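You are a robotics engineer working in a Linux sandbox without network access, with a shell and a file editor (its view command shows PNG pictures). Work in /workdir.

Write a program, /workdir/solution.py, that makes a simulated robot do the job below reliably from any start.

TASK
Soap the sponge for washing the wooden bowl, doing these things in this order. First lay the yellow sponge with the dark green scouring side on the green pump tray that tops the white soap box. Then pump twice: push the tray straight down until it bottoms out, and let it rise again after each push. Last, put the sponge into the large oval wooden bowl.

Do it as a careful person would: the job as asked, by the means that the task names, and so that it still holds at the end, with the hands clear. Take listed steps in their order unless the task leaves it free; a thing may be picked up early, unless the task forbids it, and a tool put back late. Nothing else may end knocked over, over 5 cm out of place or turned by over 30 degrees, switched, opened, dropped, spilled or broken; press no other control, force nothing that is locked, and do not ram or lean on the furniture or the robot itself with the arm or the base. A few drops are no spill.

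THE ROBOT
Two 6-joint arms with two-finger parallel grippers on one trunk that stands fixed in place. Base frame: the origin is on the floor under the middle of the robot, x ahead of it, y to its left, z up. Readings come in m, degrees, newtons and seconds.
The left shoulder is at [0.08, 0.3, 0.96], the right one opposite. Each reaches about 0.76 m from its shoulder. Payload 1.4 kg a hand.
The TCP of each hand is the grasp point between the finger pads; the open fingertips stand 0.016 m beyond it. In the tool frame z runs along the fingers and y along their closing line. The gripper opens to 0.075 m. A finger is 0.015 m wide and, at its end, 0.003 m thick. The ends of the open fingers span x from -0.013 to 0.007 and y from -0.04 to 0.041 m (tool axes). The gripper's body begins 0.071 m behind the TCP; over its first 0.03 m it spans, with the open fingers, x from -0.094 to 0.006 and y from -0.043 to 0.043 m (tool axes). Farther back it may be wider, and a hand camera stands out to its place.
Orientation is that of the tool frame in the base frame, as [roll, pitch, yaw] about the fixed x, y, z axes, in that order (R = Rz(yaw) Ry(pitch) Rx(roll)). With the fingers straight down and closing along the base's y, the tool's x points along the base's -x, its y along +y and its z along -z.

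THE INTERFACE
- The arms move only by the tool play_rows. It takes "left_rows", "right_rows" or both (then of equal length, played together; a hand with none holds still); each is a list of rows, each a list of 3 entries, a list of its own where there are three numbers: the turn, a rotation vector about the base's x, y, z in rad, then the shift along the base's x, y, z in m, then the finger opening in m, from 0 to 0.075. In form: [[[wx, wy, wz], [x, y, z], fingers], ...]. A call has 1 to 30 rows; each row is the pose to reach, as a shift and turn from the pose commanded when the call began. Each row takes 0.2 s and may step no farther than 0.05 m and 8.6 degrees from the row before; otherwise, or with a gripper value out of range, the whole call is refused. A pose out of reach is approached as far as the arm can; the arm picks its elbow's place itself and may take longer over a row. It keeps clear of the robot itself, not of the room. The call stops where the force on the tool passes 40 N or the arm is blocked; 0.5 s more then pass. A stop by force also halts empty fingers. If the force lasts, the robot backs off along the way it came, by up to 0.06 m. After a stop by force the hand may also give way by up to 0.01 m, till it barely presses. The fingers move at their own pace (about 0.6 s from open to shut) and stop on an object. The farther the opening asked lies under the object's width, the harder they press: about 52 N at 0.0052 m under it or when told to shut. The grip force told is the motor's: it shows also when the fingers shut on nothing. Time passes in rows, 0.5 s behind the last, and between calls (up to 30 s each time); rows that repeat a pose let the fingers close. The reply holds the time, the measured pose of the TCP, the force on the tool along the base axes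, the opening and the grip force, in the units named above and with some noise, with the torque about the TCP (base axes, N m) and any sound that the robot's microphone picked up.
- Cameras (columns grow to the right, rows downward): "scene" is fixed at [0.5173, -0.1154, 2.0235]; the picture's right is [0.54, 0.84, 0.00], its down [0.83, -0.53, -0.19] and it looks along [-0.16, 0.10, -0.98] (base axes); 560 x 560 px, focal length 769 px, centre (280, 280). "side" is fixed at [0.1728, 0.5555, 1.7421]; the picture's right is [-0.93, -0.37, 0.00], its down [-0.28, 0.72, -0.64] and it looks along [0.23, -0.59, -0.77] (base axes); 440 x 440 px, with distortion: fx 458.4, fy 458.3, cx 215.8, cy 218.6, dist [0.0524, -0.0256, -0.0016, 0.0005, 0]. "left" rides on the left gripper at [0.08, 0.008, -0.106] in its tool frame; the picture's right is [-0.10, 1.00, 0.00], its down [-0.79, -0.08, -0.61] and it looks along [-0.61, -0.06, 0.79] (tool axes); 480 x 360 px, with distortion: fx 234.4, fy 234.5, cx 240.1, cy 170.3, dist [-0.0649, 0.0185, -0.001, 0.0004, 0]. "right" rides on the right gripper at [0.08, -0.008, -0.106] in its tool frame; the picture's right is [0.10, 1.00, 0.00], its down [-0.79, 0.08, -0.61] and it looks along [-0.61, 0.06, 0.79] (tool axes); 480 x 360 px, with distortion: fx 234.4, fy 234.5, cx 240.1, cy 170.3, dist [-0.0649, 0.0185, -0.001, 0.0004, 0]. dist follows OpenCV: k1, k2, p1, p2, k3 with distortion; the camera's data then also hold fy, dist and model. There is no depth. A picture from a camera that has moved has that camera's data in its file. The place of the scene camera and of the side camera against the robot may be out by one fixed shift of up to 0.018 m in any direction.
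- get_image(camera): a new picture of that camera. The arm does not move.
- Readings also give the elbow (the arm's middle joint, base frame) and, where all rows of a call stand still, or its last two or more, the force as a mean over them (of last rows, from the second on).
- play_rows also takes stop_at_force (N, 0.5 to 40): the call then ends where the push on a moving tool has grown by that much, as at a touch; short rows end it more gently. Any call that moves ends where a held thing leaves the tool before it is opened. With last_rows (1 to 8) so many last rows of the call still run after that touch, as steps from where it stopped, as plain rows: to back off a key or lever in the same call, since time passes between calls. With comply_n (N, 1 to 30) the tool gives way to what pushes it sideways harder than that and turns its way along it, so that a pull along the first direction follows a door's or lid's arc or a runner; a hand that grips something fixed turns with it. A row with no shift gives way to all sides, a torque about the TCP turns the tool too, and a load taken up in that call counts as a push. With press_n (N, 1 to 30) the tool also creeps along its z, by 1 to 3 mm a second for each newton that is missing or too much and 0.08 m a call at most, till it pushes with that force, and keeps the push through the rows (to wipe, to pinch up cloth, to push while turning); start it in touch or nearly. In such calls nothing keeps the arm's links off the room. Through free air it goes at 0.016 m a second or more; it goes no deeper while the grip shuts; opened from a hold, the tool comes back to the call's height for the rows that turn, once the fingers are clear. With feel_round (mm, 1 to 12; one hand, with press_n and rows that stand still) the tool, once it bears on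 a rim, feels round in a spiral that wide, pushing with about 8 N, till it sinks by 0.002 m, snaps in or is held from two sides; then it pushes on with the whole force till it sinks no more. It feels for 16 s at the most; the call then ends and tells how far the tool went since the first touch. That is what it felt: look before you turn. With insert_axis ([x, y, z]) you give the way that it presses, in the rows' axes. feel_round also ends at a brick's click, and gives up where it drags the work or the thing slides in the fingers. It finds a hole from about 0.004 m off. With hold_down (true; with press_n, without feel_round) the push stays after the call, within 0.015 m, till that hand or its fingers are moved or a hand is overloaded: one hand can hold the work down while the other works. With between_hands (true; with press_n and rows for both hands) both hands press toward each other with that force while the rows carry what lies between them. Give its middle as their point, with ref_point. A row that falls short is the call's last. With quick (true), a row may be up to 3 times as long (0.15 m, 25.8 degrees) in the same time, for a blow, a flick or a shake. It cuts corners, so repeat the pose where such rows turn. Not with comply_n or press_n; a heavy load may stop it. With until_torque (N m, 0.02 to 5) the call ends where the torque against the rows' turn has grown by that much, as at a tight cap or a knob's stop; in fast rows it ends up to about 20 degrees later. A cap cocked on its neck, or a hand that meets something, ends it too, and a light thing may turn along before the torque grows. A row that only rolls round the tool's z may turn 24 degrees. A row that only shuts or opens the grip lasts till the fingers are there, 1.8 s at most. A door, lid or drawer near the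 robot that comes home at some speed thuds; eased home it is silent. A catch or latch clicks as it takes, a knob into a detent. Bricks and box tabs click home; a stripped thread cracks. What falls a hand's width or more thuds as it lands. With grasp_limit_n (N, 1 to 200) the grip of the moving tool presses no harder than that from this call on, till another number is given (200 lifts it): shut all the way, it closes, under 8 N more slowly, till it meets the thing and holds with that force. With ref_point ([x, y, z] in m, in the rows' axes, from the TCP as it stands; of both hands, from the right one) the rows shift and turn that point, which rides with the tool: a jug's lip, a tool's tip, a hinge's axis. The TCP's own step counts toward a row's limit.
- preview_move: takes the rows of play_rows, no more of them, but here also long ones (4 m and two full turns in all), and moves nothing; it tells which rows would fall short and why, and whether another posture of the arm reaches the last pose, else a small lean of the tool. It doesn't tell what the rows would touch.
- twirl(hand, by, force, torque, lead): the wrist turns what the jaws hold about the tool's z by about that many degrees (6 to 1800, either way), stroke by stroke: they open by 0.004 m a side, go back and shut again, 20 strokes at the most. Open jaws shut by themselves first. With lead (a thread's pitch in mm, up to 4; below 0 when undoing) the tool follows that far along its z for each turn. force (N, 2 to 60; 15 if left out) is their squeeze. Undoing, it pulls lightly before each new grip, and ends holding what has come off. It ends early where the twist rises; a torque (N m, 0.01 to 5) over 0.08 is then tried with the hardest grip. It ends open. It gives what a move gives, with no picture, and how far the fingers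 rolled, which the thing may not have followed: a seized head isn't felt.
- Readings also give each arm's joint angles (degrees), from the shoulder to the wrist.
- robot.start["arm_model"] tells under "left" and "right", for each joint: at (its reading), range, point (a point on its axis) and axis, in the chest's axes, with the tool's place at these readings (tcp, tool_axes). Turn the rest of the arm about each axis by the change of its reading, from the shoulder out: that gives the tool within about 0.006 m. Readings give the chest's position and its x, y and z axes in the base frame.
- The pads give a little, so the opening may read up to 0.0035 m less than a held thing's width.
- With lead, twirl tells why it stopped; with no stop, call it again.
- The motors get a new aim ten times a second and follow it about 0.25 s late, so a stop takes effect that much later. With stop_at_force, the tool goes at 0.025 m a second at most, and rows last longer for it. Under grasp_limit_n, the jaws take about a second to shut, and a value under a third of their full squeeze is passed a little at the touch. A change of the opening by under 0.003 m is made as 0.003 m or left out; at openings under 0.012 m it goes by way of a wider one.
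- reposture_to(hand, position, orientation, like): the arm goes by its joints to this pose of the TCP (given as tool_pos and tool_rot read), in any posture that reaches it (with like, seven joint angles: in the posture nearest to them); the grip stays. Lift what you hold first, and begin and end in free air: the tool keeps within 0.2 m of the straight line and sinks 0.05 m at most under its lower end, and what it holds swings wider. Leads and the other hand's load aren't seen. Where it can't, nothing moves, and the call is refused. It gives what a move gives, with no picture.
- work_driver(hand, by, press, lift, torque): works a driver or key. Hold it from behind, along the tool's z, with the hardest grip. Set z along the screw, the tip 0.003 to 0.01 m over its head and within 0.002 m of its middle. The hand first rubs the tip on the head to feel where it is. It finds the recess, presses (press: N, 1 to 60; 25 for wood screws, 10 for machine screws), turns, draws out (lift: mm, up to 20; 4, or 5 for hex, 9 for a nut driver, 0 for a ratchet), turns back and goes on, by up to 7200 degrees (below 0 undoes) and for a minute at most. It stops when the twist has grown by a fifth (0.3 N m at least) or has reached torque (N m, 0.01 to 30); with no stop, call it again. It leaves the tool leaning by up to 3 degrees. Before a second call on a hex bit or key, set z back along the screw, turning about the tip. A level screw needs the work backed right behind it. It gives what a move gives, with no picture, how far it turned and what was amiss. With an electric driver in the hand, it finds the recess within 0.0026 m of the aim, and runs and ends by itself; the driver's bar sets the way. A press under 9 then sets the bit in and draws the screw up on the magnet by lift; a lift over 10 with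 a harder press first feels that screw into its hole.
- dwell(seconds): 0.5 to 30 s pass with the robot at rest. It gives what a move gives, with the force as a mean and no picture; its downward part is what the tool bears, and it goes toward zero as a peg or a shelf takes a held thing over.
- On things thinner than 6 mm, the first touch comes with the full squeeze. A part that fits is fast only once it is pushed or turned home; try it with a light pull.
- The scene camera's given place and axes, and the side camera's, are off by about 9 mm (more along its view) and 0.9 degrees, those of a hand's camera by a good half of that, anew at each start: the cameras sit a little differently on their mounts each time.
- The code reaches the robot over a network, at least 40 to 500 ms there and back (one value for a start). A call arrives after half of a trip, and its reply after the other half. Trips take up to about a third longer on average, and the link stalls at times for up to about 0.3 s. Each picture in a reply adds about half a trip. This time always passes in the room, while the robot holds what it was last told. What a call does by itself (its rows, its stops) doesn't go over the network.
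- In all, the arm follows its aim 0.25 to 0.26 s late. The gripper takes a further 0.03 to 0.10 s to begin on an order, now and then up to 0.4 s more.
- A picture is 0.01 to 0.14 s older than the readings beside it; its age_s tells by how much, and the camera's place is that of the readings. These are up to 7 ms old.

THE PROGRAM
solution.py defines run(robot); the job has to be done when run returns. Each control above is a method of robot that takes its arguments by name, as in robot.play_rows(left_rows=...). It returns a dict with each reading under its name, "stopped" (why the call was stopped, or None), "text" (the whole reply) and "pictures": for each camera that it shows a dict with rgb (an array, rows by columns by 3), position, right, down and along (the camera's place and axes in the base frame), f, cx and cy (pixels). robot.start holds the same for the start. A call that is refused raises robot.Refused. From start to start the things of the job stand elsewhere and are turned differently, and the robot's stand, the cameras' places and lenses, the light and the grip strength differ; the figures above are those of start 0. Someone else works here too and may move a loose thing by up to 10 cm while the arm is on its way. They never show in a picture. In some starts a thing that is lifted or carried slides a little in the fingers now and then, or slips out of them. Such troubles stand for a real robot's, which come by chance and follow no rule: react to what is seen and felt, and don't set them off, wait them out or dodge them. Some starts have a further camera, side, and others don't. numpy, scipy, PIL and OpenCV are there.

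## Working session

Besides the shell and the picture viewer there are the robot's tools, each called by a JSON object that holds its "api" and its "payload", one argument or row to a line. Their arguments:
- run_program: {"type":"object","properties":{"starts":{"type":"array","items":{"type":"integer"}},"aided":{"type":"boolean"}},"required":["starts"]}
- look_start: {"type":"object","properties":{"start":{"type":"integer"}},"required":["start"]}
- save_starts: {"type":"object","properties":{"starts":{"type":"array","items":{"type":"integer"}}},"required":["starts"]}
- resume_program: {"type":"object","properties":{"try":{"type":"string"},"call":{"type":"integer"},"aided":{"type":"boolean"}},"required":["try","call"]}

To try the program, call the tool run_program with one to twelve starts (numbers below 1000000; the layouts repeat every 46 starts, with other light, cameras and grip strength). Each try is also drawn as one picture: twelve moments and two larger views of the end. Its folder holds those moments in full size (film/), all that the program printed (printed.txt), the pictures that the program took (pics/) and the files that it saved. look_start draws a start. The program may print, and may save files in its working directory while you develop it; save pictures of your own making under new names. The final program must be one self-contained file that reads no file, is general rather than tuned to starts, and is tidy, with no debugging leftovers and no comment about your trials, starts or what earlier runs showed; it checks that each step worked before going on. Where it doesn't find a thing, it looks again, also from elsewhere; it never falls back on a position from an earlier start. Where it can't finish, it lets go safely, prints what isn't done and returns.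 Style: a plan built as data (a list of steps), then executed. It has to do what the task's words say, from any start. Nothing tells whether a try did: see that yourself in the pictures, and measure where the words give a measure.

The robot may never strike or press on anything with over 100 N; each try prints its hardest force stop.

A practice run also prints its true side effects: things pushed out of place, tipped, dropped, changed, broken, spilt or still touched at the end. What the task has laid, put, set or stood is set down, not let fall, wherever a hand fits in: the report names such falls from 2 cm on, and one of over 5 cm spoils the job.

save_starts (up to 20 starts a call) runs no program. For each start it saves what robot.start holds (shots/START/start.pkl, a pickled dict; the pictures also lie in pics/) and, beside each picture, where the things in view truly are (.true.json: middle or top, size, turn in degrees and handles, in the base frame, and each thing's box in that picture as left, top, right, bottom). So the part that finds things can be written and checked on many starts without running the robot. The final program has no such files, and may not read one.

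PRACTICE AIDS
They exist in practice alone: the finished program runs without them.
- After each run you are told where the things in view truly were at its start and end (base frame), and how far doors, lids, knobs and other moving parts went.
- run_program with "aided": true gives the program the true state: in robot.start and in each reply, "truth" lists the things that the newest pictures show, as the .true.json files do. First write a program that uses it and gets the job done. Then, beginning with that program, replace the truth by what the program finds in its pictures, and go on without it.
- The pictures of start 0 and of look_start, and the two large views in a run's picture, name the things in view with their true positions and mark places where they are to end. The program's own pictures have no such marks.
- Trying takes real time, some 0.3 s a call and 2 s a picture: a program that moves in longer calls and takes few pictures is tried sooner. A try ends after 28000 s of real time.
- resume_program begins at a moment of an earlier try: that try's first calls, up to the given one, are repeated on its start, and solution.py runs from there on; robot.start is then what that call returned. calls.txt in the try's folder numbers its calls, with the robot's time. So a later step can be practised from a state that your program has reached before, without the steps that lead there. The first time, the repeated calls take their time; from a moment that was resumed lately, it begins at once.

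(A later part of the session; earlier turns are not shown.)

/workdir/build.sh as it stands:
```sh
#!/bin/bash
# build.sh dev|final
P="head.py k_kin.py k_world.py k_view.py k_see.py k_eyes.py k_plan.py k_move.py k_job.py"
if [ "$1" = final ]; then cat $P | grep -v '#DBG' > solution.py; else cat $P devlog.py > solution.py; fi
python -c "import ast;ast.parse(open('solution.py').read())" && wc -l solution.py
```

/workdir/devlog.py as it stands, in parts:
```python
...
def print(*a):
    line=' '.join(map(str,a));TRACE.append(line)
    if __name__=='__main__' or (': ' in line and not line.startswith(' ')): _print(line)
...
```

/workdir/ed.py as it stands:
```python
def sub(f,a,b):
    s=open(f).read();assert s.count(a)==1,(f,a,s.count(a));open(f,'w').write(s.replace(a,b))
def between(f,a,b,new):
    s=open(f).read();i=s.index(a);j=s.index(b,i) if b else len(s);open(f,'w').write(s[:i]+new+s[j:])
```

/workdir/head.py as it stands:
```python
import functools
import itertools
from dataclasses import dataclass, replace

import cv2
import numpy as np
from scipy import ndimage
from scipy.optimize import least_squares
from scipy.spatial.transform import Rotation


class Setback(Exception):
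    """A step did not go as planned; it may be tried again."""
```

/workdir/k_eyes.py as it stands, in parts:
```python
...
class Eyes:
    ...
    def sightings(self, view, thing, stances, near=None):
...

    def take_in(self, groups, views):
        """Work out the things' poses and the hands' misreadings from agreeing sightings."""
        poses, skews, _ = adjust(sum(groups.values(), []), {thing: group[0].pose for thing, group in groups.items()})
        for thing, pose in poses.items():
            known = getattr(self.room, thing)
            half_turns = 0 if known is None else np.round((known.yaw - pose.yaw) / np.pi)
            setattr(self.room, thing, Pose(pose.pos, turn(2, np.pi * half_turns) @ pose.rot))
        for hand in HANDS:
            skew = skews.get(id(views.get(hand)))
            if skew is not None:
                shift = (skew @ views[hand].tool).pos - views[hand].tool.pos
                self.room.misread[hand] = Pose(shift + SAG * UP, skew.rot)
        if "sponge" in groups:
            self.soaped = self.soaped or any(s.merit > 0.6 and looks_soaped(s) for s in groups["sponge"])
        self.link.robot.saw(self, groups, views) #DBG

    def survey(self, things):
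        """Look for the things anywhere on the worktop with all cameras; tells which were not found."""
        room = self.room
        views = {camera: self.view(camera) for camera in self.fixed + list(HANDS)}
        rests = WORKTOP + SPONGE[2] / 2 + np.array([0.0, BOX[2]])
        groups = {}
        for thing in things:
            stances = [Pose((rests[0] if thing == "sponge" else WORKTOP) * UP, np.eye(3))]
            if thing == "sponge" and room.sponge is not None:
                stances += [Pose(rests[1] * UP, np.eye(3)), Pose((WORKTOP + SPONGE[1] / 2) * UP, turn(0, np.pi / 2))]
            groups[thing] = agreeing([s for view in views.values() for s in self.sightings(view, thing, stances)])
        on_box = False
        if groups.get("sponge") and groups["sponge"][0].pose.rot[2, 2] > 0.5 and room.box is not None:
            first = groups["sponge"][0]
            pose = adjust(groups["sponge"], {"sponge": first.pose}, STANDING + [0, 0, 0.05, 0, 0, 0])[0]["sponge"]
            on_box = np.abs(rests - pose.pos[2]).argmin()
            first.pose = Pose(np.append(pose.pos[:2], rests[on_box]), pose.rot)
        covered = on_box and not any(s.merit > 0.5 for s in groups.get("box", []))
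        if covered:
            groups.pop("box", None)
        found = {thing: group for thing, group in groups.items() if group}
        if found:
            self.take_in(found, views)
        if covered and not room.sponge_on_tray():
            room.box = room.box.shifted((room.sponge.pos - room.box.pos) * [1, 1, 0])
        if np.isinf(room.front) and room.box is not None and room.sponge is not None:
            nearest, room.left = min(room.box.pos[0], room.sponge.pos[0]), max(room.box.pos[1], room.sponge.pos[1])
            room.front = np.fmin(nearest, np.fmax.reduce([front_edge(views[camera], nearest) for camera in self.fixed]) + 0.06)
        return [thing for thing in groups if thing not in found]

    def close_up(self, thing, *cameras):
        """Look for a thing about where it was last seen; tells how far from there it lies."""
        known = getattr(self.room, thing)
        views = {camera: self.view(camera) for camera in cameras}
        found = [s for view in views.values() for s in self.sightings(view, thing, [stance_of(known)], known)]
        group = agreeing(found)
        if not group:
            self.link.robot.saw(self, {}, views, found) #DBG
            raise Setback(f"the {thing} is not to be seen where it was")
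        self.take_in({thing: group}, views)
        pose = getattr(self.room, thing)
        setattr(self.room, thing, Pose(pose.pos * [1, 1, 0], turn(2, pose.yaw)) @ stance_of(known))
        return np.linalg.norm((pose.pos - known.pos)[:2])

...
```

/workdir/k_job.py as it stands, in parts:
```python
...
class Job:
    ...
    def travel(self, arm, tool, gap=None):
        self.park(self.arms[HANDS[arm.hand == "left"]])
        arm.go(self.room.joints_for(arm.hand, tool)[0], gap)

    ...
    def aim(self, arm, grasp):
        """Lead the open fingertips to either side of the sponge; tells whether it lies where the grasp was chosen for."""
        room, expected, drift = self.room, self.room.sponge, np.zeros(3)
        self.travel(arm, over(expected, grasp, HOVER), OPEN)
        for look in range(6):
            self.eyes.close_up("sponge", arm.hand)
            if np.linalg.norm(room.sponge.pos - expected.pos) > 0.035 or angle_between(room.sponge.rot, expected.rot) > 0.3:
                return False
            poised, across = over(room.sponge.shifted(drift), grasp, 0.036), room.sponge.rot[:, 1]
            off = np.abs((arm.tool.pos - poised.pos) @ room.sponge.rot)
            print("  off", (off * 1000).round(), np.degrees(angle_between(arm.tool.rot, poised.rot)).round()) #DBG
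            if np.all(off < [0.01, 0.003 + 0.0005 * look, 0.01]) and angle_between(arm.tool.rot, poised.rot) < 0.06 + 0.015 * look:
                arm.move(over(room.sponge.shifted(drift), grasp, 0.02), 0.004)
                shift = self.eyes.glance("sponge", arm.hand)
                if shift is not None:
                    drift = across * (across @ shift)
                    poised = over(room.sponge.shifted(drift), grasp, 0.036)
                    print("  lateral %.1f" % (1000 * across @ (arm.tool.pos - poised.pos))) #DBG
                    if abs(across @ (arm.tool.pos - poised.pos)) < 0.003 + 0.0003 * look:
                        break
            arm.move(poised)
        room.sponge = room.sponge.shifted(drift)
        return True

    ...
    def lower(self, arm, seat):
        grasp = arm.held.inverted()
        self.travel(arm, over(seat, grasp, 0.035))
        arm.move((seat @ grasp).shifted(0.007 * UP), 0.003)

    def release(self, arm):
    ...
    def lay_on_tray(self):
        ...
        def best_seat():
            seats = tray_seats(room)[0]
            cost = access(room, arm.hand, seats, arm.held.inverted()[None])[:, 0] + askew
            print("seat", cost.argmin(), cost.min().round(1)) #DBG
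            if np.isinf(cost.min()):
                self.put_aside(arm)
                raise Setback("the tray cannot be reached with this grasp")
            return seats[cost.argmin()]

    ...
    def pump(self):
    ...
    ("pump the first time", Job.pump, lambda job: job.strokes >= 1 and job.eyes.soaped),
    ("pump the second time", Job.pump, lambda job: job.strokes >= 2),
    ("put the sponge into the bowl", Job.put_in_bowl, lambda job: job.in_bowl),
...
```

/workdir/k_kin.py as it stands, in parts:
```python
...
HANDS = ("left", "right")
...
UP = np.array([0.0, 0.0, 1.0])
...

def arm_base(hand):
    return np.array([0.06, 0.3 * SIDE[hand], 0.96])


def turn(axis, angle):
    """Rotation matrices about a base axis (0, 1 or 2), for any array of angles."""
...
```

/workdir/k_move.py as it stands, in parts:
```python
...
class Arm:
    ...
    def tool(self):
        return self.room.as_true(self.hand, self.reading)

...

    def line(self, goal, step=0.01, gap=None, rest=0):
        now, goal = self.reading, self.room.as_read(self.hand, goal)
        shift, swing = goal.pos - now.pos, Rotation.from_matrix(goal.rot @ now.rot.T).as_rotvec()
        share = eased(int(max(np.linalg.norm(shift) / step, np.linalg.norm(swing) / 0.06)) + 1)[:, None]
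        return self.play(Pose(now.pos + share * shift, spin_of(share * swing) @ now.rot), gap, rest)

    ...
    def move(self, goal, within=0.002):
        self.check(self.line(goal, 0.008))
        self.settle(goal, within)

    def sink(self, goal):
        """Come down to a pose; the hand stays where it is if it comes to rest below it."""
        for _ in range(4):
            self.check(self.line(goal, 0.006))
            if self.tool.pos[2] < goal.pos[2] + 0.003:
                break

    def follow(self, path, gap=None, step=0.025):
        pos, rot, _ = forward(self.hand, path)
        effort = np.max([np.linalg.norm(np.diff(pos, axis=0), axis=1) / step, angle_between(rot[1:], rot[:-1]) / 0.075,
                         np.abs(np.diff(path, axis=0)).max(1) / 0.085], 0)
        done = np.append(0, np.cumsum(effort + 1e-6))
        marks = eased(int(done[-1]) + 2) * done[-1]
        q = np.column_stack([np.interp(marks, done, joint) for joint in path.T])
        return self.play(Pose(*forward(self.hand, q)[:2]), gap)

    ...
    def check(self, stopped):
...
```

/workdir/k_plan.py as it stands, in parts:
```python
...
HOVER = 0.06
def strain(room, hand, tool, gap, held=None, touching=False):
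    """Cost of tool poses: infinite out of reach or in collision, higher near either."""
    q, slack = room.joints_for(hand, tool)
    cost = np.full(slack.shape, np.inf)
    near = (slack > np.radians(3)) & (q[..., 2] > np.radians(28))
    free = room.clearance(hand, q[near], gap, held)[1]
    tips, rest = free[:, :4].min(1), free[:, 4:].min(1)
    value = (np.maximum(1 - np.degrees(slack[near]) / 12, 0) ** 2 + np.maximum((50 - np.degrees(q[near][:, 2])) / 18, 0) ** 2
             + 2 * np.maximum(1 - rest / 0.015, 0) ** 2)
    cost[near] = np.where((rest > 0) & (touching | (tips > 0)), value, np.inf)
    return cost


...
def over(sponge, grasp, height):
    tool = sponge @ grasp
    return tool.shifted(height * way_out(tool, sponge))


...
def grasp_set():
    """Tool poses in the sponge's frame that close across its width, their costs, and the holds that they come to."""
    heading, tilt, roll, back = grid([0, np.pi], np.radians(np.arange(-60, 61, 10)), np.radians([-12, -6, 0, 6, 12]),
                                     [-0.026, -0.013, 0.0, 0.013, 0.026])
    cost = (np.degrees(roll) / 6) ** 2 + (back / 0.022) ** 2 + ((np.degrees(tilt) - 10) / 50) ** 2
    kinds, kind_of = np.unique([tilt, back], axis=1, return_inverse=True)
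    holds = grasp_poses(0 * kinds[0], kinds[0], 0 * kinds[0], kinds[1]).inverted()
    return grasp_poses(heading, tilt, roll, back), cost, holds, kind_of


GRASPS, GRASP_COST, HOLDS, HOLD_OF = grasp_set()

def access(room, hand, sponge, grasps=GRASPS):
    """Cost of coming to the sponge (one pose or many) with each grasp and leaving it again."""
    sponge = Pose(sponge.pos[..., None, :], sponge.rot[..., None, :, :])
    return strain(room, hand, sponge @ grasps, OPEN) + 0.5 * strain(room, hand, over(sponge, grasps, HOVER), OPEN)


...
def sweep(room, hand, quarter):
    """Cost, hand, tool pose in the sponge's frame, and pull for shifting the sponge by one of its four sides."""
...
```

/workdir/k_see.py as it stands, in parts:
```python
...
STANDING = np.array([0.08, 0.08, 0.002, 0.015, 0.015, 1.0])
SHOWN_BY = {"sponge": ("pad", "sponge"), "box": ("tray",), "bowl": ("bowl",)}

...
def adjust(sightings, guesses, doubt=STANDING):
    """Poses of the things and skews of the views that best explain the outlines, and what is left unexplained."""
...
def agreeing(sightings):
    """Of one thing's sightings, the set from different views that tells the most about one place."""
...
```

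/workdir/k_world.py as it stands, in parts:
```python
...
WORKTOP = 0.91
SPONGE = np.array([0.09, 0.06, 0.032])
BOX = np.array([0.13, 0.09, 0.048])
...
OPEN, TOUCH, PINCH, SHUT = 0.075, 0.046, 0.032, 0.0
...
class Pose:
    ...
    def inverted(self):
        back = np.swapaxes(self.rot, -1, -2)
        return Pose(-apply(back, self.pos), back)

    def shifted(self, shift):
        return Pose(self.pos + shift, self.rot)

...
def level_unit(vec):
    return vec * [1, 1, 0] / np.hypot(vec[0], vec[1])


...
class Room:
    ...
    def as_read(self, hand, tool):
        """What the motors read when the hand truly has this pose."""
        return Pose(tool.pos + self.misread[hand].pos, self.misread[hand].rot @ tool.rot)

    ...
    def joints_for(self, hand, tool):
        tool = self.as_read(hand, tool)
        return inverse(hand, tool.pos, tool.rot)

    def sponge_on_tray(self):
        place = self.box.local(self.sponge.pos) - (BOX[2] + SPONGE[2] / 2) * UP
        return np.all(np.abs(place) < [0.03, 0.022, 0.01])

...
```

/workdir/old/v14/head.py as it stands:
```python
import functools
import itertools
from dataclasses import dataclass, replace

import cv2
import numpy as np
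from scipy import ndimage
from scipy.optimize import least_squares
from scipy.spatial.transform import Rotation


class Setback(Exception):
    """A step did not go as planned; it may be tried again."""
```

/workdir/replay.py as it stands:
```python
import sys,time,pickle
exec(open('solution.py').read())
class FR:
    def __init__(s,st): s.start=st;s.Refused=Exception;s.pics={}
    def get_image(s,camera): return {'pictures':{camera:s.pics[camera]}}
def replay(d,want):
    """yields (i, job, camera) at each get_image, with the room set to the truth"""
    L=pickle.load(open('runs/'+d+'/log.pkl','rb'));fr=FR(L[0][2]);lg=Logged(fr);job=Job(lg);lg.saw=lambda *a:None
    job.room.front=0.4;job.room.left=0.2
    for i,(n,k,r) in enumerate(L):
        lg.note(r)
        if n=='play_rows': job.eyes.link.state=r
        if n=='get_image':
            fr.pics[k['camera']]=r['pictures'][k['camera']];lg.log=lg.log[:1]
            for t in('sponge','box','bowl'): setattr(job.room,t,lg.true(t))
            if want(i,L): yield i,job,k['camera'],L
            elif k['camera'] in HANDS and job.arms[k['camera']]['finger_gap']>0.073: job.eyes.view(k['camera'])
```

```bash
cd /workdir && export OMP_NUM_THREADS=1 && cat > t.py <<'E'
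from ed import *
sub('k_kin.py','''

def arm_base(hand):''','''LEAST_ELBOW = np.radians(27)  # straighter than this, the arm moves erratically and misreads forces


def arm_base(hand):''')
sub('k_plan.py','(q[..., 2] > np.radians(28))','(q[..., 2] > LEAST_ELBOW + np.radians(1))')
sub('k_plan.py','''    cost = (np.degrees(roll) / 6) ** 2 + (back / 0.022) ** 2 + ((np.degrees(tilt) - 10) / 50) ** 2
''','''    sees_end_only = np.degrees(tilt) > 55
    cost = (np.degrees(roll) / 4.5) ** 2 + (back / 0.022) ** 2 + ((np.degrees(tilt) - 10) / 50) ** 2 + 1.5 * sees_end_only
''')
sub('k_plan.py','def access(room, hand, sponge, grasps=GRASPS):','def access(room, hand, sponge, grasps=GRASPS, hover=HOVER):')
sub('k_plan.py','over(sponge, grasps, HOVER), OPEN)','over(sponge, grasps, hover), OPEN)')
sub('k_move.py','''    def line(self, goal, step=0.01, gap=None, rest=0):
        now, goal = self.reading, self.room.as_read(self.hand, goal)
''','''    def reaches(self, tool):
        q, slack = self.room.joints_for(self.hand, tool)
        return (slack > 0) & (q[..., 2] > LEAST_ELBOW)

    def line(self, goal, step=0.01, gap=None, rest=0):
        """Go straight to a pose, or to one a little nearer the shoulder if it lies too far out."""
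        nearer = np.arange(0, 0.05, 0.002)[:, None] * level_unit(arm_base(self.hand) - goal.pos)
        goal = goal.shifted(nearer[self.reaches(goal.shifted(nearer)).argmax()])
        now, goal = self.reading, self.room.as_read(self.hand, goal)
''')
between('k_move.py','    def sink(self','    def follow(self','''    def sink(self, goal, within=0.003):
        """Come down to a pose; the hand stays where it is if it comes to rest below it."""
        for _ in range(3):
            self.check(self.line(goal, 0.006))
            if self.tool.pos[2] < goal.pos[2] + within:
                break

''')
sub('k_job.py','''            poised, across = over(room.sponge.shifted(drift), grasp, 0.036), room.sponge.rot[:, 1]
''','''            poised, across = over(room.sponge.shifted(drift), grasp, 0.036), room.sponge.rot[:, 1]
            if not (arm.reaches(poised) and arm.reaches(room.sponge @ grasp)):
                return False
''')
sub('k_job.py','''        grasp = arm.held.inverted()
        self.travel(arm, over(seat, grasp, 0.035))
        arm.move((seat @ grasp).shifted(0.007 * UP), 0.003)
''','''        """The sponge stops just short of its seat, because the lightest push would work the pump."""
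        grasp = arm.held.inverted()
        self.travel(arm, over(seat, grasp, 0.035))
        arm.sink((seat @ grasp).shifted(0.009 * UP), 0.005)
''')
sub('k_job.py','''            cost = access(room, arm.hand, seats, arm.held.inverted()[None])[:, 0] + askew''','''            cost = access(room, arm.hand, seats, arm.held.inverted()[None], hover=0.02)[:, 0] + askew''')
sub('k_eyes.py','''    def take_in(self, groups, views):''','''    def take_in(self, groups, views, doubt=STANDING):''')
sub('k_eyes.py','''{thing: group[0].pose for thing, group in groups.items()})''','''{thing: group[0].pose for thing, group in groups.items()}, doubt)''')
sub('k_eyes.py','''        self.take_in({thing: group}, views)
        pose = getattr''','''        first, doubt = group[0], STANDING
        turned = (first.pose.yaw - known.yaw + np.pi / 2) % np.pi - np.pi / 2
        if abs(turned) < 0.3 and np.linalg.norm(first.pose.pos - known.pos) < 0.03:
            first.pose, doubt = Pose(first.pose.pos, turn(2, -turned) @ first.pose.rot), np.append(STANDING[:5], 0.06)
        self.take_in({thing: group}, views, doubt)
        pose = getattr''')
E
python t.py && ./build.sh dev && cat > t.py <<'E'
exec(open('replay.py').read())
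import importlib
for d,ix in (('015_start20',(82,86)),('015_start28',(18,24,171,213,217)),('015_start23',(14,20,53))):
  for i,job,cam,L in replay(d,lambda i,L:i in ix):
    job.eyes.soaped=d.endswith('20') or i>170
    t=job.room.sponge
    for dy in (0,6,-12):
        job.room.sponge=Pose(t.pos+[0.003,0.003,0],turn(2,t.yaw+np.radians(dy)));job.eyes.close_up('sponge',cam);p=job.room.sponge
        w=np.degrees(Rotation.from_matrix(job.room.misread[cam].rot).as_rotvec())
        print(d,i,dy,((p.pos-t.pos)*1000).round(),'yaw %.1f'%np.degrees(p.yaw-t.yaw),'mis',w.round(1),'%.0f'%(1000*job.room.misread[cam].pos[2]),'rel %.1f'%(np.degrees(p.yaw-t.yaw)+w[2]))
E
python t.py
```

```text
1532 solution.py
015_start20 82 0 [-15.   6.   0.] yaw 0.2 mis [ 6.3 -0.4  0.1] 24 rel 0.3
015_start20 82 6 [-16.   7.   0.] yaw 2.1 mis [ 6.8 -0.4 -2.7] 24 rel -0.7
015_start20 82 -12 [-12.   3.   0.] yaw -9.8 mis [4.5 1.1 1.5] 24 rel -8.3
015_start20 86 0 [-19.  11.   0.] yaw 1.2 mis [5.3 1.3 0.8] 23 rel 2.1
015_start20 86 6 [-21.  12.   0.] yaw 4.4 mis [ 5.8  1.6 -1.2] 23 rel 3.2
015_start20 86 -12 [-19.   4.   0.] yaw -12.7 mis [ 4.6  1.2 -0.5] 24 rel -13.2
015_start28 18 0 [2. 8. 0.] yaw 1.9 mis [ 1.5 -1.8  1.3] 12 rel 3.3
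015_start28 18 6 [2. 8. 0.] yaw 4.5 mis [ 1.7 -1.7 -1.1] 12 rel 3.4
015_start28 18 -12 [ 1. 10.  0.] yaw -3.1 mis [ 1.1 -2.1  6.2] 11 rel 3.0
015_start28 24 0 [-3. 12.  0.] yaw 1.9 mis [ 1.6 -3.6  1.3] 13 rel 3.2
015_start28 24 6 [-3. 12.  0.] yaw 4.4 mis [ 1.8 -3.5 -1.1] 13 rel 3.3
015_start28 24 -12 [-4. 12.  0.] yaw -3.1 mis [ 1.2 -3.7  6.2] 13 rel 3.1
015_start28 171 0 [ 7. 21.  0.] yaw 0.8 mis [ 3.7 -4.7  0.6] 38 rel 1.4
015_start28 171 6 [ 5. 23.  0.] yaw 3.4 mis [ 3.8 -4.8 -1.8] 38 rel 1.5
015_start28 171 -12 [ 9. 18.  0.] yaw -4.1 mis [ 3.2 -5.3  5.5] 38 rel 1.3
015_start28 213 0 [-4. 14.  0.] yaw 1.4 mis [ 2.9 -4.4  1. ] 25 rel 2.4
015_start28 213 6 [-6. 16.  0.] yaw 4.1 mis [ 2.7 -4.4 -1.3] 24 rel 2.7
015_start28 213 -12 [-1. 12.  0.] yaw -3.7 mis [ 1.6 -4.5  5.7] 26 rel 2.0
015_start28 217 0 [-6. 14.  0.] yaw 1.6 mis [ 2.6 -4.   1.1] 25 rel 2.7
015_start28 217 6 [-7. 15.  0.] yaw 4.1 mis [ 2.7 -4.  -1.3] 25 rel 2.8
015_start28 217 -12 [-4. 12.  0.] yaw -3.7 mis [ 2.5 -3.4  5.8] 25 rel 2.1
015_start23 14 0 [5. 8. 0.] yaw -1.1 mis [ 0.9  2.  -0.8] 1 rel -1.9
015_start23 14 6 [6. 9. 0.] yaw 1.4 mis [ 0.9  2.  -3.2] 1 rel -1.8
015_start23 14 -12 [3. 7. 0.] yaw -6.1 mis [1.  2.  4.1] 1 rel -2.1
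015_start23 20 0 [6. 9. 0.] yaw -1.1 mis [ 1.1  2.1 -0.8] -0 rel -1.9
015_start23 20 6 [6. 9. 0.] yaw 1.4 mis [ 1.1  2.1 -3.2] -0 rel -1.8
015_start23 20 -12 [4. 9. 0.] yaw -6.2 mis [1.2 2.1 4. ] 1 rel -2.2
015_start23 53 0 [4. 8. 0.] yaw -1.1 mis [ 1.4  2.7 -0.8] -2 rel -1.9
015_start23 53 6 [4. 9. 0.] yaw 1.4 mis [ 1.4  2.7 -3.2] -2 rel -1.7
015_start23 53 -12 [3. 6. 0.] yaw -6.2 mis [1.5 2.7 4. ] -2 rel -2.1
```

```bash
cd /workdir && export OMP_NUM_THREADS=1 && cat > t.py <<'E'
from ed import *
between('k_eyes.py','''        rests = WORKTOP + SPONGE[2] / 2''','''        covered = ''','''        levels = WORKTOP + np.array([0.0, BOX[2]])
        groups = {}
        for thing in things:
            stances = [Pose(WORKTOP * UP, np.eye(3))]
            if thing == "sponge":
                stances = [way.shifted(level * UP) for level in levels for way in (LYING, ON_EDGE)][:1 if room.sponge is None else None]
            groups[thing] = agreeing([s for view in views.values() for s in self.sightings(view, thing, stances)])
        on_box = False
        if groups.get("sponge") and room.box is not None:
            first = groups["sponge"][0]
            rests = levels + (LYING if first.pose.rot[2, 2] > 0.5 else ON_EDGE).pos[2]
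            pose = adjust(groups["sponge"], {"sponge": first.pose}, STANDING + [0, 0, 0.05, 0, 0, 0])[0]["sponge"]
            on_box = np.abs(rests - pose.pos[2]).argmin()
            first.pose = Pose(np.append(pose.pos[:2], rests[on_box]), pose.rot)
''')
sub('k_see.py','''SHOWN_BY = ''','''LYING, ON_EDGE = Pose(SPONGE[2] / 2 * UP, np.eye(3)), Pose(SPONGE[1] / 2 * UP, turn(0, np.pi / 2))
SHOWN_BY = ''')
E
python t.py && ./build.sh dev && cat > survrep.py <<'E'
exec(open('replay.py').read())
import glob
def is_survey(i,L): return L[i][1]['camera']=='right' and L[i-1][0]=='get_image' and L[i-1][1]['camera']=='left' and i>20
for d in sys.argv[1:]:
  n=0
  for i,job,cam,L in replay(d,is_survey):
    n+=1
    if n>2: break
    t=job.room.sponge;job.eyes.soaped=any('pump the second' in str(k) for m,k,r in L[:i] if m=='mark');box=job.room.box;t0=time.time()
    miss=job.eyes.survey(['box','bowl','sponge']);p=job.room.sponge
    print(d,i,miss,'true',t.pos,'err',((p.pos-t.pos)*1000).round(),'yaw %.0f'%((np.degrees(p.yaw-t.yaw)+90)%180-90),'flat %.1f'%p.rot[2,2],'box',((job.room.box.pos-box.pos)*1000).round(),'%.0f s'%(time.time()-t0))
    if p.rot[2,2]<0.5: print('   sweep',[np.round(sweep(job.room,h,q)[0],1) for h in HANDS for q in range(4)],[np.min(access(job.room,h,p)) for h in HANDS])
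E
python survrep.py 015_start20 014_start9 015_start19 015_start28 013_start27
```

```text
1534 solution.py
015_start20 102 [] true [0.536 0.212 0.989] err [-6. -4. -0.] yaw -0 flat 0.0 box [-26.  32.   0.] 3 s
   sweep [np.float64(inf), np.float64(inf), np.float64(4.1), np.float64(5.7), np.float64(inf), np.float64(inf), np.float64(inf), np.float64(7.8)] [np.float64(inf), np.float64(inf)]
015_start20 111 [] true [0.536 0.212 0.989] err [-6. -4. -0.] yaw -0 flat 0.0 box [-26.  32.   0.] 5 s
   sweep [np.float64(inf), np.float64(inf), np.float64(4.1), np.float64(5.7), np.float64(inf), np.float64(inf), np.float64(inf), np.float64(7.9)] [np.float64(inf), np.float64(inf)]
014_start9 40 [] true [ 0.374 -0.291  1.104] err [  -1.  446. -176.] yaw 40 flat 1.0 box [-21. -21.  -3.] 9 s
014_start9 131 [] true [0.507 0.015 0.943] err [-5.  2. -2.] yaw 1 flat 0.0 box [-8. -2. -1.] 4 s
   sweep [np.float64(5.4), np.float64(2.7), np.float64(4.8), np.float64(5.5), np.float64(5.5), np.float64(2.3), np.float64(5.2), np.float64(5.1)] [np.float64(inf), np.float64(inf)]
015_start19 44 [] true [ 0.434 -0.026  0.926] err [2. 4. 1.] yaw -0 flat 1.0 box [ 0.  1. -2.] 9 s
015_start28 92 [] true [ 0.43  -0.031  0.926] err [4. 2. 1.] yaw -1 flat 1.0 box [ 4.  1. -0.] 9 s
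015_start28 135 [] true [ 0.431 -0.029  0.926] err [5. 1. 1.] yaw -0 flat 1.0 box [ 5.  0. -0.] 10 s
013_start27 63 [] true [0.512 0.129 0.99 ] err [ 3.  6. -2.] yaw -1 flat -0.0 box [20.  2.  0.] 11 s
   sweep [np.float64(5.1), np.float64(inf), np.float64(5.0), np.float64(1.7), np.float64(7.3), np.float64(inf), np.float64(7.1), np.float64(3.7)] [np.float64(inf), np.float64(inf)]
013_start27 77 [] true [0.512 0.129 0.99 ] err [ 4.  6. -2.] yaw -1 flat -0.0 box [21.  2.  0.] 11 s
   sweep [np.float64(5.1), np.float64(inf), np.float64(5.0), np.float64(1.7), np.float64(7.4), np.float64(inf), np.float64(7.1), np.float64(3.8)] [np.float64(inf), np.float64(inf)]
```

```bash
cd /workdir && export OMP_NUM_THREADS=1 && cat > t.py <<'E'
from ed import *
sub('k_eyes.py','if covered and not room.sponge_on_tray():','if covered and room.sponge.rot[2, 2] > 0.5 and not room.sponge_on_tray():')
E
python t.py && ./build.sh dev
```

```text
1534 solution.py
```

{"api": "run_program", "payload": {
  "starts": [20,28,31,32,33,35,38,39,40,41],
  "aided": true
}}

```text
start 20: the program ran to its end; ended at 253 s after 120 calls; force stops 0; side effects: none; picture: runs/016_start20/film.png
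truly, at the start (base frame, m): sponge middle [0.401, 0.126, 0.926]; washing-up soap caddy middle [0.556, 0.176, 0.93], turned -10.0 degrees; soap caddy tray middle [0.556, 0.176, 0.954], slid to -0.0 (shut 0.0, open 0.008); wooden dough bowl middle [0.597, -0.165, 0.962], turned -141.0 degrees; sink cupboard right door middle [0.409, 0.401, 0.512], turned to 0.0 degrees (shut 0.0, open 105.0); linen top drawer middle [0.603, -0.056, 0.755], slid to 0.0 (shut 0.0, open 0.43)
truly, at the end (base frame, m): sponge middle [0.561, -0.197, 0.943]; washing-up soap caddy middle [0.556, 0.176, 0.93], turned -10.0 degrees; soap caddy tray middle [0.556, 0.176, 0.954], slid to -0.0 (shut 0.0, open 0.008); wooden dough bowl middle [0.597, -0.165, 0.962], turned -141.0 degrees
truly, parts that move: soap caddy tray slides from 0 (shut) to 8 (open) mm: -0 at the start, -0 to 8 on the way, -0 at the end; sink cupboard right door turns from 0 (shut) to 105 (open) degrees: 0 at the start, 0 to 0 on the way, 0 at the end; linen top drawer slides from 0 (shut) to 430 (open) mm: 0 at the start, 0 to 0 on the way, 0 at the end; kitchen tap lever turns from 0 (shut) to 48 (open) degrees: -0 at the start, -0 to -0 on the way, -0 at the end
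Done: the sponge is soaped and lies in the bowl.
tray peaks [8.0, 8.0, 3.5]

start 28: the program ran to its end; ended at 341 s after 189 calls; force stops 0; side effects: none; picture: runs/016_start28/film.png
truly, at the start (base frame, m): sponge middle [0.534, -0.044, 0.926]; washing-up soap caddy middle [0.502, 0.104, 0.932], turned -112.0 degrees; soap caddy tray middle [0.502, 0.103, 0.955], slid to -0.0 (shut 0.0, open 0.008); wooden dough bowl middle [0.676, -0.283, 0.962], turned -18.0 degrees; linen top drawer middle [0.553, -0.156, 0.755], slid to 0.0 (shut 0.0, open 0.43)
truly, at the end (base frame, m): sponge middle [0.608, -0.284, 0.953]; washing-up soap caddy middle [0.502, 0.104, 0.932], turned -112.0 degrees; soap caddy tray middle [0.502, 0.103, 0.955], slid to -0.0 (shut 0.0, open 0.008); wooden dough bowl middle [0.676, -0.283, 0.962], turned -18.0 degrees
truly, parts that move: soap caddy tray slides from 0 (shut) to 8 (open) mm: -0 at the start, -0 to 8 on the way, -0 at the end; linen top drawer slides from 0 (shut) to 430 (open) mm: 0 at the start, 0 to 0 on the way, 0 at the end; splashback socket switch turns from -7 (shut) to 7 (open) degrees: -7 at the start, -7 to -7 on the way, -7 at the end; second splashback socket switch turns from -7 (shut) to 7 (open) degrees: 7 at the start, 7 to 7 on the way, 7 at the end; linen middle drawer slides from 0 (shut) to 430 (open) mm: 0 at the start, 0 to 0 on the way, 0 at the end; kitchen tap lever turns from 0 (shut) to 48 (open) degrees: -0 at the start, -0 to -0 on the way, -0 at the end
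lay the sponge on the tray: the tray cannot be reached with this grasp
Done: the sponge is soaped and lies in the bowl.
tray peaks [1.8, 3.3, 8.0, 8.0, 1.9]

start 31: the program ran to its end; ended at 251 s after 128 calls; force stops 0; side effects: none; picture: runs/016_start31/film.png
truly, at the start (base frame, m): sponge middle [0.462, 0.058, 0.926]; washing-up soap caddy middle [0.648, 0.138, 0.93], turned -83.0 degrees; soap caddy tray middle [0.648, 0.138, 0.954], slid to -0.0 (shut 0.0, open 0.008); wooden dough bowl middle [0.79, -0.165, 0.962], turned 25.0 degrees; linen top drawer middle [0.603, -0.006, 0.755], slid to 0.0 (shut 0.0, open 0.43); sink cupboard right door middle [0.409, 0.451, 0.512], turned to 0.0 degrees (shut 0.0, open 105.0)
truly, at the end (base frame, m): sponge middle [0.736, -0.168, 0.969]; washing-up soap caddy middle [0.648, 0.138, 0.93], turned -83.0 degrees; soap caddy tray middle [0.648, 0.138, 0.954], slid to -0.0 (shut 0.0, open 0.008); wooden dough bowl middle [0.79, -0.165, 0.962], turned 25.0 degrees
truly, parts that move: soap caddy tray slides from 0 (shut) to 8 (open) mm: -0 at the start, -0 to 8 on the way, -0 at the end; linen top drawer slides from 0 (shut) to 430 (open) mm: 0 at the start, 0 to 0 on the way, 0 at the end; sink cupboard right door turns from 0 (shut) to 105 (open) degrees: 0 at the start, 0 to 0 on the way, 0 at the end; kitchen tap lever turns from 0 (shut) to 48 (open) degrees: -0 at the start, -0 to -0 on the way, -0 at the end; splashback socket switch turns from -7 (shut) to 7 (open) degrees: -7 at the start, -7 to -7 on the way, -7 at the end; second splashback socket switch turns from -7 (shut) to 7 (open) degrees: 7 at the start, 7 to 7 on the way, 7 at the end
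Done: the sponge is soaped and lies in the bowl.
tray peaks [8.0, 8.0, 2.2]

start 32: the program ran to its end; ended at 210 s after 113 calls; force stops 0; side effects: none; picture: runs/016_start32/film.png
truly, at the start (base frame, m): sponge middle [0.464, 0.012, 0.926]; washing-up soap caddy middle [0.508, 0.165, 0.932], turned 115.0 degrees; soap caddy tray middle [0.508, 0.164, 0.956], slid to -0.0 (shut 0.0, open 0.008); wooden dough bowl middle [0.768, -0.197, 0.962], turned 28.0 degrees; linen top drawer middle [0.553, -0.106, 0.755], slid to 0.0 (shut 0.0, open 0.43)
truly, at the end (base frame, m): sponge middle [0.718, -0.21, 0.969]; washing-up soap caddy middle [0.508, 0.165, 0.932], turned 114.0 degrees; soap caddy tray middle [0.508, 0.164, 0.956], slid to -0.0 (shut 0.0, open 0.008); wooden dough bowl middle [0.768, -0.197, 0.962], turned 28.0 degrees
truly, parts that move: soap caddy tray slides from 0 (shut) to 8 (open) mm: -0 at the start, -0 to 8 on the way, -0 at the end; linen top drawer slides from 0 (shut) to 430 (open) mm: 0 at the start, 0 to 0 on the way, 0 at the end; linen middle drawer slides from 0 (shut) to 430 (open) mm: 0 at the start, 0 to 0 on the way, 0 at the end; kitchen tap lever turns from 0 (shut) to 48 (open) degrees: -0 at the start, -0 to -0 on the way, -0 at the end; second splashback socket switch turns from -7 (shut) to 7 (open) degrees: 7 at the start, 7 to 7 on the way, 7 at the end; splashback socket switch turns from -7 (shut) to 7 (open) degrees: -7 at the start, -7 to -7 on the way, -7 at the end
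Done: the sponge is soaped and lies in the bowl.
tray peaks [8.0, 8.0, 2.2]

start 33: the program ran to its end; ended at 269 s after 133 calls; force stops 0; side effects: none; picture: runs/016_start33/film.png
truly, at the start (base frame, m): sponge middle [0.397, 0.102, 0.926]; washing-up soap caddy middle [0.536, 0.146, 0.93], turned -92.0 degrees; soap caddy tray middle [0.536, 0.146, 0.954], slid to -0.0 (shut 0.0, open 0.008); wooden dough bowl middle [0.758, -0.186, 0.962], turned -61.0 degrees; linen top drawer middle [0.553, -0.056, 0.755], slid to 0.0 (shut 0.0, open 0.43)
truly, at the end (base frame, m): sponge middle [0.759, -0.184, 0.938]; washing-up soap caddy middle [0.536, 0.146, 0.93], turned -91.0 degrees; soap caddy tray middle [0.536, 0.146, 0.954], slid to -0.0 (shut 0.0, open 0.008); wooden dough bowl middle [0.75, -0.192, 0.962], turned -65.0 degrees
truly, parts that move: soap caddy tray slides from 0 (shut) to 8 (open) mm: -0 at the start, -0 to 8 on the way, -0 at the end; linen top drawer slides from 0 (shut) to 430 (open) mm: 0 at the start, 0 to 0 on the way, 0 at the end; kitchen tap lever turns from 0 (shut) to 48 (open) degrees: -0 at the start, -0 to -0 on the way, -0 at the end; splashback socket switch turns from -7 (shut) to 7 (open) degrees: -7 at the start, -7 to -7 on the way, -7 at the end; second splashback socket switch turns from -7 (shut) to 7 (open) degrees: 7 at the start, 7 to 7 on the way, 7 at the end
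Done: the sponge is soaped and lies in the bowl.
tray peaks [8.0, 8.0, 2.4]

start 35: the program ran to its end; ended at 445 s after 156 calls; force stops 0; side effects: sponge was let fall 3 cm into its place; picture: runs/016_start35/film.png
truly, at the start (base frame, m): sponge middle [0.435, -0.066, 0.926]; washing-up soap caddy middle [0.545, -0.033, 0.93], turned -93.0 degrees; soap caddy tray middle [0.545, -0.033, 0.954], slid to -0.0 (shut 0.0, open 0.008); wooden dough bowl middle [0.742, -0.262, 0.962], turned -179.0 degrees; linen top drawer middle [0.603, -0.156, 0.755], slid to 0.0 (shut 0.0, open 0.43); sink cupboard right door middle [0.409, 0.301, 0.512], turned to 0.0 degrees (shut 0.0, open 105.0)
truly, at the end (base frame, m): sponge middle [0.531, 0.002, 0.926]; washing-up soap caddy middle [0.536, -0.112, 0.93], turned -93.0 degrees; soap caddy tray middle [0.536, -0.112, 0.954], slid to -0.0 (shut 0.0, open 0.008); wooden dough bowl middle [0.742, -0.262, 0.962], turned -179.0 degrees
truly, parts that move: soap caddy tray slides from 0 (shut) to 8 (open) mm: -0 at the start, -0 to 2 on the way, -0 at the end; linen top drawer slides from 0 (shut) to 430 (open) mm: 0 at the start, 0 to 0 on the way, 0 at the end; sink cupboard right door turns from 0 (shut) to 105 (open) degrees: 0 at the start, 0 to 0 on the way, 0 at the end; splashback socket switch turns from -7 (shut) to 7 (open) degrees: -7 at the start, -7 to -7 on the way, -7 at the end
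lay the sponge on the tray: the sponge is not to be seen where it was
lay the sponge on the tray: the sponge is not to be seen where it was
lay the sponge on the tray: the sponge lies out of reach
lay the sponge on the tray: the sponge is not to be seen where it was
lay the sponge on the tray: the sponge lies out of reach
lay the sponge on the tray: the sponge lies out of reach
lay the sponge on the tray: the sponge lies out of reach
Not done: lay the sponge on the tray; pump the first time; pump the second time; put the sponge into the bowl; take the hands clear
tray peaks [2.0]

start 38: the program ran to its end; ended at 308 s after 156 calls; force stops 0; side effects: none; picture: runs/016_start38/film.png
truly, at the start (base frame, m): sponge middle [0.492, 0.057, 0.926]; washing-up soap caddy middle [0.662, 0.173, 0.93], turned 28.0 degrees; soap caddy tray middle [0.662, 0.173, 0.954], slid to -0.0 (shut 0.0, open 0.008); wooden dough bowl middle [0.745, -0.105, 0.962], turned -100.0 degrees; linen top drawer middle [0.603, -0.006, 0.755], slid to 0.0 (shut 0.0, open 0.43); sink cupboard right door middle [0.409, 0.451, 0.512], turned to 0.0 degrees (shut 0.0, open 105.0)
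truly, at the end (base frame, m): sponge middle [0.716, -0.14, 0.969]; washing-up soap caddy middle [0.662, 0.173, 0.93], turned 28.0 degrees; soap caddy tray middle [0.662, 0.173, 0.954], slid to -0.0 (shut 0.0, open 0.008); wooden dough bowl middle [0.744, -0.106, 0.962], turned -100.0 degrees
truly, parts that move: soap caddy tray slides from 0 (shut) to 8 (open) mm: -0 at the start, -0 to 8 on the way, -0 at the end; linen top drawer slides from 0 (shut) to 430 (open) mm: 0 at the start, 0 to 0 on the way, 0 at the end; sink cupboard right door turns from 0 (shut) to 105 (open) degrees: 0 at the start, 0 to 0 on the way, 0 at the end; linen middle drawer slides from 0 (shut) to 430 (open) mm: 0 at the start, 0 to 0 on the way, 0 at the end; kitchen tap lever turns from 0 (shut) to 48 (open) degrees: -0 at the start, -0 to -0 on the way, -0 at the end; second splashback socket switch turns from -7 (shut) to 7 (open) degrees: 7 at the start, 7 to 7 on the way, 7 at the end; splashback socket switch turns from -7 (shut) to 7 (open) degrees: -7 at the start, -7 to -7 on the way, -7 at the end
Done: the sponge is soaped and lies in the bowl.
tray peaks [8.0, 8.0, 3.0]

start 39: the program ran to its end; ended at 265 s after 133 calls; force stops 0; side effects: none; picture: runs/016_start39/film.png
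truly, at the start (base frame, m): sponge middle [0.449, -0.02, 0.926]; washing-up soap caddy middle [0.514, 0.155, 0.932], turned -47.0 degrees; soap caddy tray middle [0.514, 0.154, 0.955], slid to -0.0 (shut 0.0, open 0.008); wooden dough bowl middle [0.593, -0.25, 0.962], turned -4.0 degrees; linen top drawer middle [0.603, -0.106, 0.755], slid to 0.0 (shut 0.0, open 0.43); sink cupboard right door middle [0.409, 0.351, 0.512], turned to 0.0 degrees (shut 0.0, open 105.0)
truly, at the end (base frame, m): sponge middle [0.654, -0.262, 0.946]; washing-up soap caddy middle [0.515, 0.154, 0.932], turned -47.0 degrees; soap caddy tray middle [0.515, 0.154, 0.955], slid to -0.0 (shut 0.0, open 0.008); wooden dough bowl middle [0.595, -0.253, 0.962], turned -2.0 degrees
truly, parts that move: soap caddy tray slides from 0 (shut) to 8 (open) mm: -0 at the start, -0 to 8 on the way, -0 at the end; linen top drawer slides from 0 (shut) to 430 (open) mm: 0 at the start, 0 to 0 on the way, 0 at the end; sink cupboard right door turns from 0 (shut) to 105 (open) degrees: 0 at the start, 0 to 0 on the way, 0 at the end; second splashback socket switch turns from -7 (shut) to 7 (open) degrees: 7 at the start, 7 to 7 on the way, 7 at the end
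Done: the sponge is soaped and lies in the bowl.
tray peaks [8.0, 8.0, 2.4]

start 40: the program ran to its end; ended at 222 s after 126 calls; force stops 0; side effects: none; picture: runs/016_start40/film.png
truly, at the start (base frame, m): sponge middle [0.396, 0.12, 0.926]; washing-up soap caddy middle [0.565, 0.134, 0.93], turned 165.0 degrees; soap caddy tray middle [0.565, 0.134, 0.954], slid to -0.0 (shut 0.0, open 0.008); wooden dough bowl middle [0.793, -0.171, 0.962], turned 77.0 degrees; linen top drawer middle [0.553, -0.056, 0.755], slid to 0.0 (shut 0.0, open 0.43)
truly, at the end (base frame, m): sponge middle [0.736, -0.192, 0.969]; washing-up soap caddy middle [0.565, 0.134, 0.93], turned 165.0 degrees; soap caddy tray middle [0.565, 0.134, 0.954], slid to -0.0 (shut 0.0, open 0.008); wooden dough bowl middle [0.759, -0.17, 0.962], turned 80.0 degrees
truly, parts that move: soap caddy tray slides from 0 (shut) to 8 (open) mm: -0 at the start, -0 to 8 on the way, -0 at the end; linen top drawer slides from 0 (shut) to 430 (open) mm: 0 at the start, 0 to 0 on the way, 0 at the end; kitchen tap lever turns from 0 (shut) to 48 (open) degrees: -0 at the start, -0 to -0 on the way, -0 at the end; splashback socket switch turns from -7 (shut) to 7 (open) degrees: -7 at the start, -7 to -7 on the way, -7 at the end; second splashback socket switch turns from -7 (shut) to 7 (open) degrees: 7 at the start, 7 to 7 on the way, 7 at the end; linen middle drawer slides from 0 (shut) to 430 (open) mm: 0 at the start, 0 to 0 on the way, 0 at the end
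Done: the sponge is soaped and lies in the bowl.
tray peaks [8.0, 8.0, 2.2]

start 41: the program ran to its end; ended at 333 s after 156 calls; force stops 0; side effects: none; picture: runs/016_start41/film.png
truly, at the start (base frame, m): sponge middle [0.489, -0.026, 0.926]; washing-up soap caddy middle [0.468, 0.165, 0.93], turned 151.0 degrees; soap caddy tray middle [0.468, 0.165, 0.954], slid to -0.0 (shut 0.0, open 0.008); wooden dough bowl middle [0.789, -0.145, 0.962], turned 165.0 degrees; linen top drawer middle [0.603, -0.106, 0.755], slid to 0.0 (shut 0.0, open 0.43); sink cupboard right door middle [0.409, 0.351, 0.512], turned to 0.0 degrees (shut 0.0, open 105.0)
truly, at the end (base frame, m): sponge middle [0.728, -0.134, 0.969]; washing-up soap caddy middle [0.468, 0.165, 0.93], turned 151.0 degrees; soap caddy tray middle [0.468, 0.165, 0.954], slid to -0.0 (shut 0.0, open 0.008); wooden dough bowl middle [0.789, -0.145, 0.962], turned 166.0 degrees
truly, parts that move: soap caddy tray slides from 0 (shut) to 8 (open) mm: -0 at the start, -0 to 8 on the way, -0 at the end; linen top drawer slides from 0 (shut) to 430 (open) mm: 0 at the start, 0 to 0 on the way, 0 at the end; sink cupboard right door turns from 0 (shut) to 105 (open) degrees: 0 at the start, 0 to 0 on the way, 0 at the end; linen middle drawer slides from 0 (shut) to 430 (open) mm: 0 at the start, 0 to 0 on the way, 0 at the end; second splashback socket switch turns from -7 (shut) to 7 (open) degrees: 7 at the start, 7 to 7 on the way, 7 at the end; splashback socket switch turns from -7 (shut) to 7 (open) degrees: -7 at the start, -7 to -7 on the way, -7 at the end
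Done: the sponge is soaped and lies in the bowl.
tray peaks [8.0, 8.0, 2.6]
```

```bash
cd /workdir && ls && wc -l k_*.py head.py solution.py && cat runs/016_start35/printed.txt | head -60
```

```text
an1.py
bowlfit.py
bowltab.py
build.sh
chroma.py
closetest.py
cols.py
devlog.py
dump.py
ed.py
head.py
k_aided.py
k_eyes.py
k_job.py
k_kin.py
k_move.py
k_plan.py
k_see.py
k_view.py
k_world.py
kin.py
lay.py
lib0.py
mont.py
moves.py
old
pics
pics.py
plantest.py
rect.py
replay.py
runs
seeshow.py
seetest.py
shape.py
shots
show.py
solution.py
start0
stats.py
study.py
study2.py
study3.py
summ.py
survrep.py
survtest.py
t.py
tail.py
tile.py
tipfit.py
tipref.pkl
tips.py
tiptest.py
view
    34 k_aided.py
   149 k_eyes.py
   341 k_job.py
    70 k_kin.py
   154 k_move.py
   199 k_plan.py
   222 k_see.py
   148 k_view.py
   173 k_world.py
    13 head.py
  1534 solution.py
  3037 total
lay the sponge on the tray: the sponge is not to be seen where it was
lay the sponge on the tray: the sponge is not to be seen where it was
lay the sponge on the tray: the sponge lies out of reach
lay the sponge on the tray: the sponge is not to be seen where it was
lay the sponge on the tray: the sponge lies out of reach
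lay the sponge on the tray: the sponge lies out of reach
lay the sponge on the tray: the sponge lies out of reach
Not done: lay the sponge on the tray; pump the first time; pump the second time; put the sponge into the bowl; take the hands clear
tray peaks [2.0]
```

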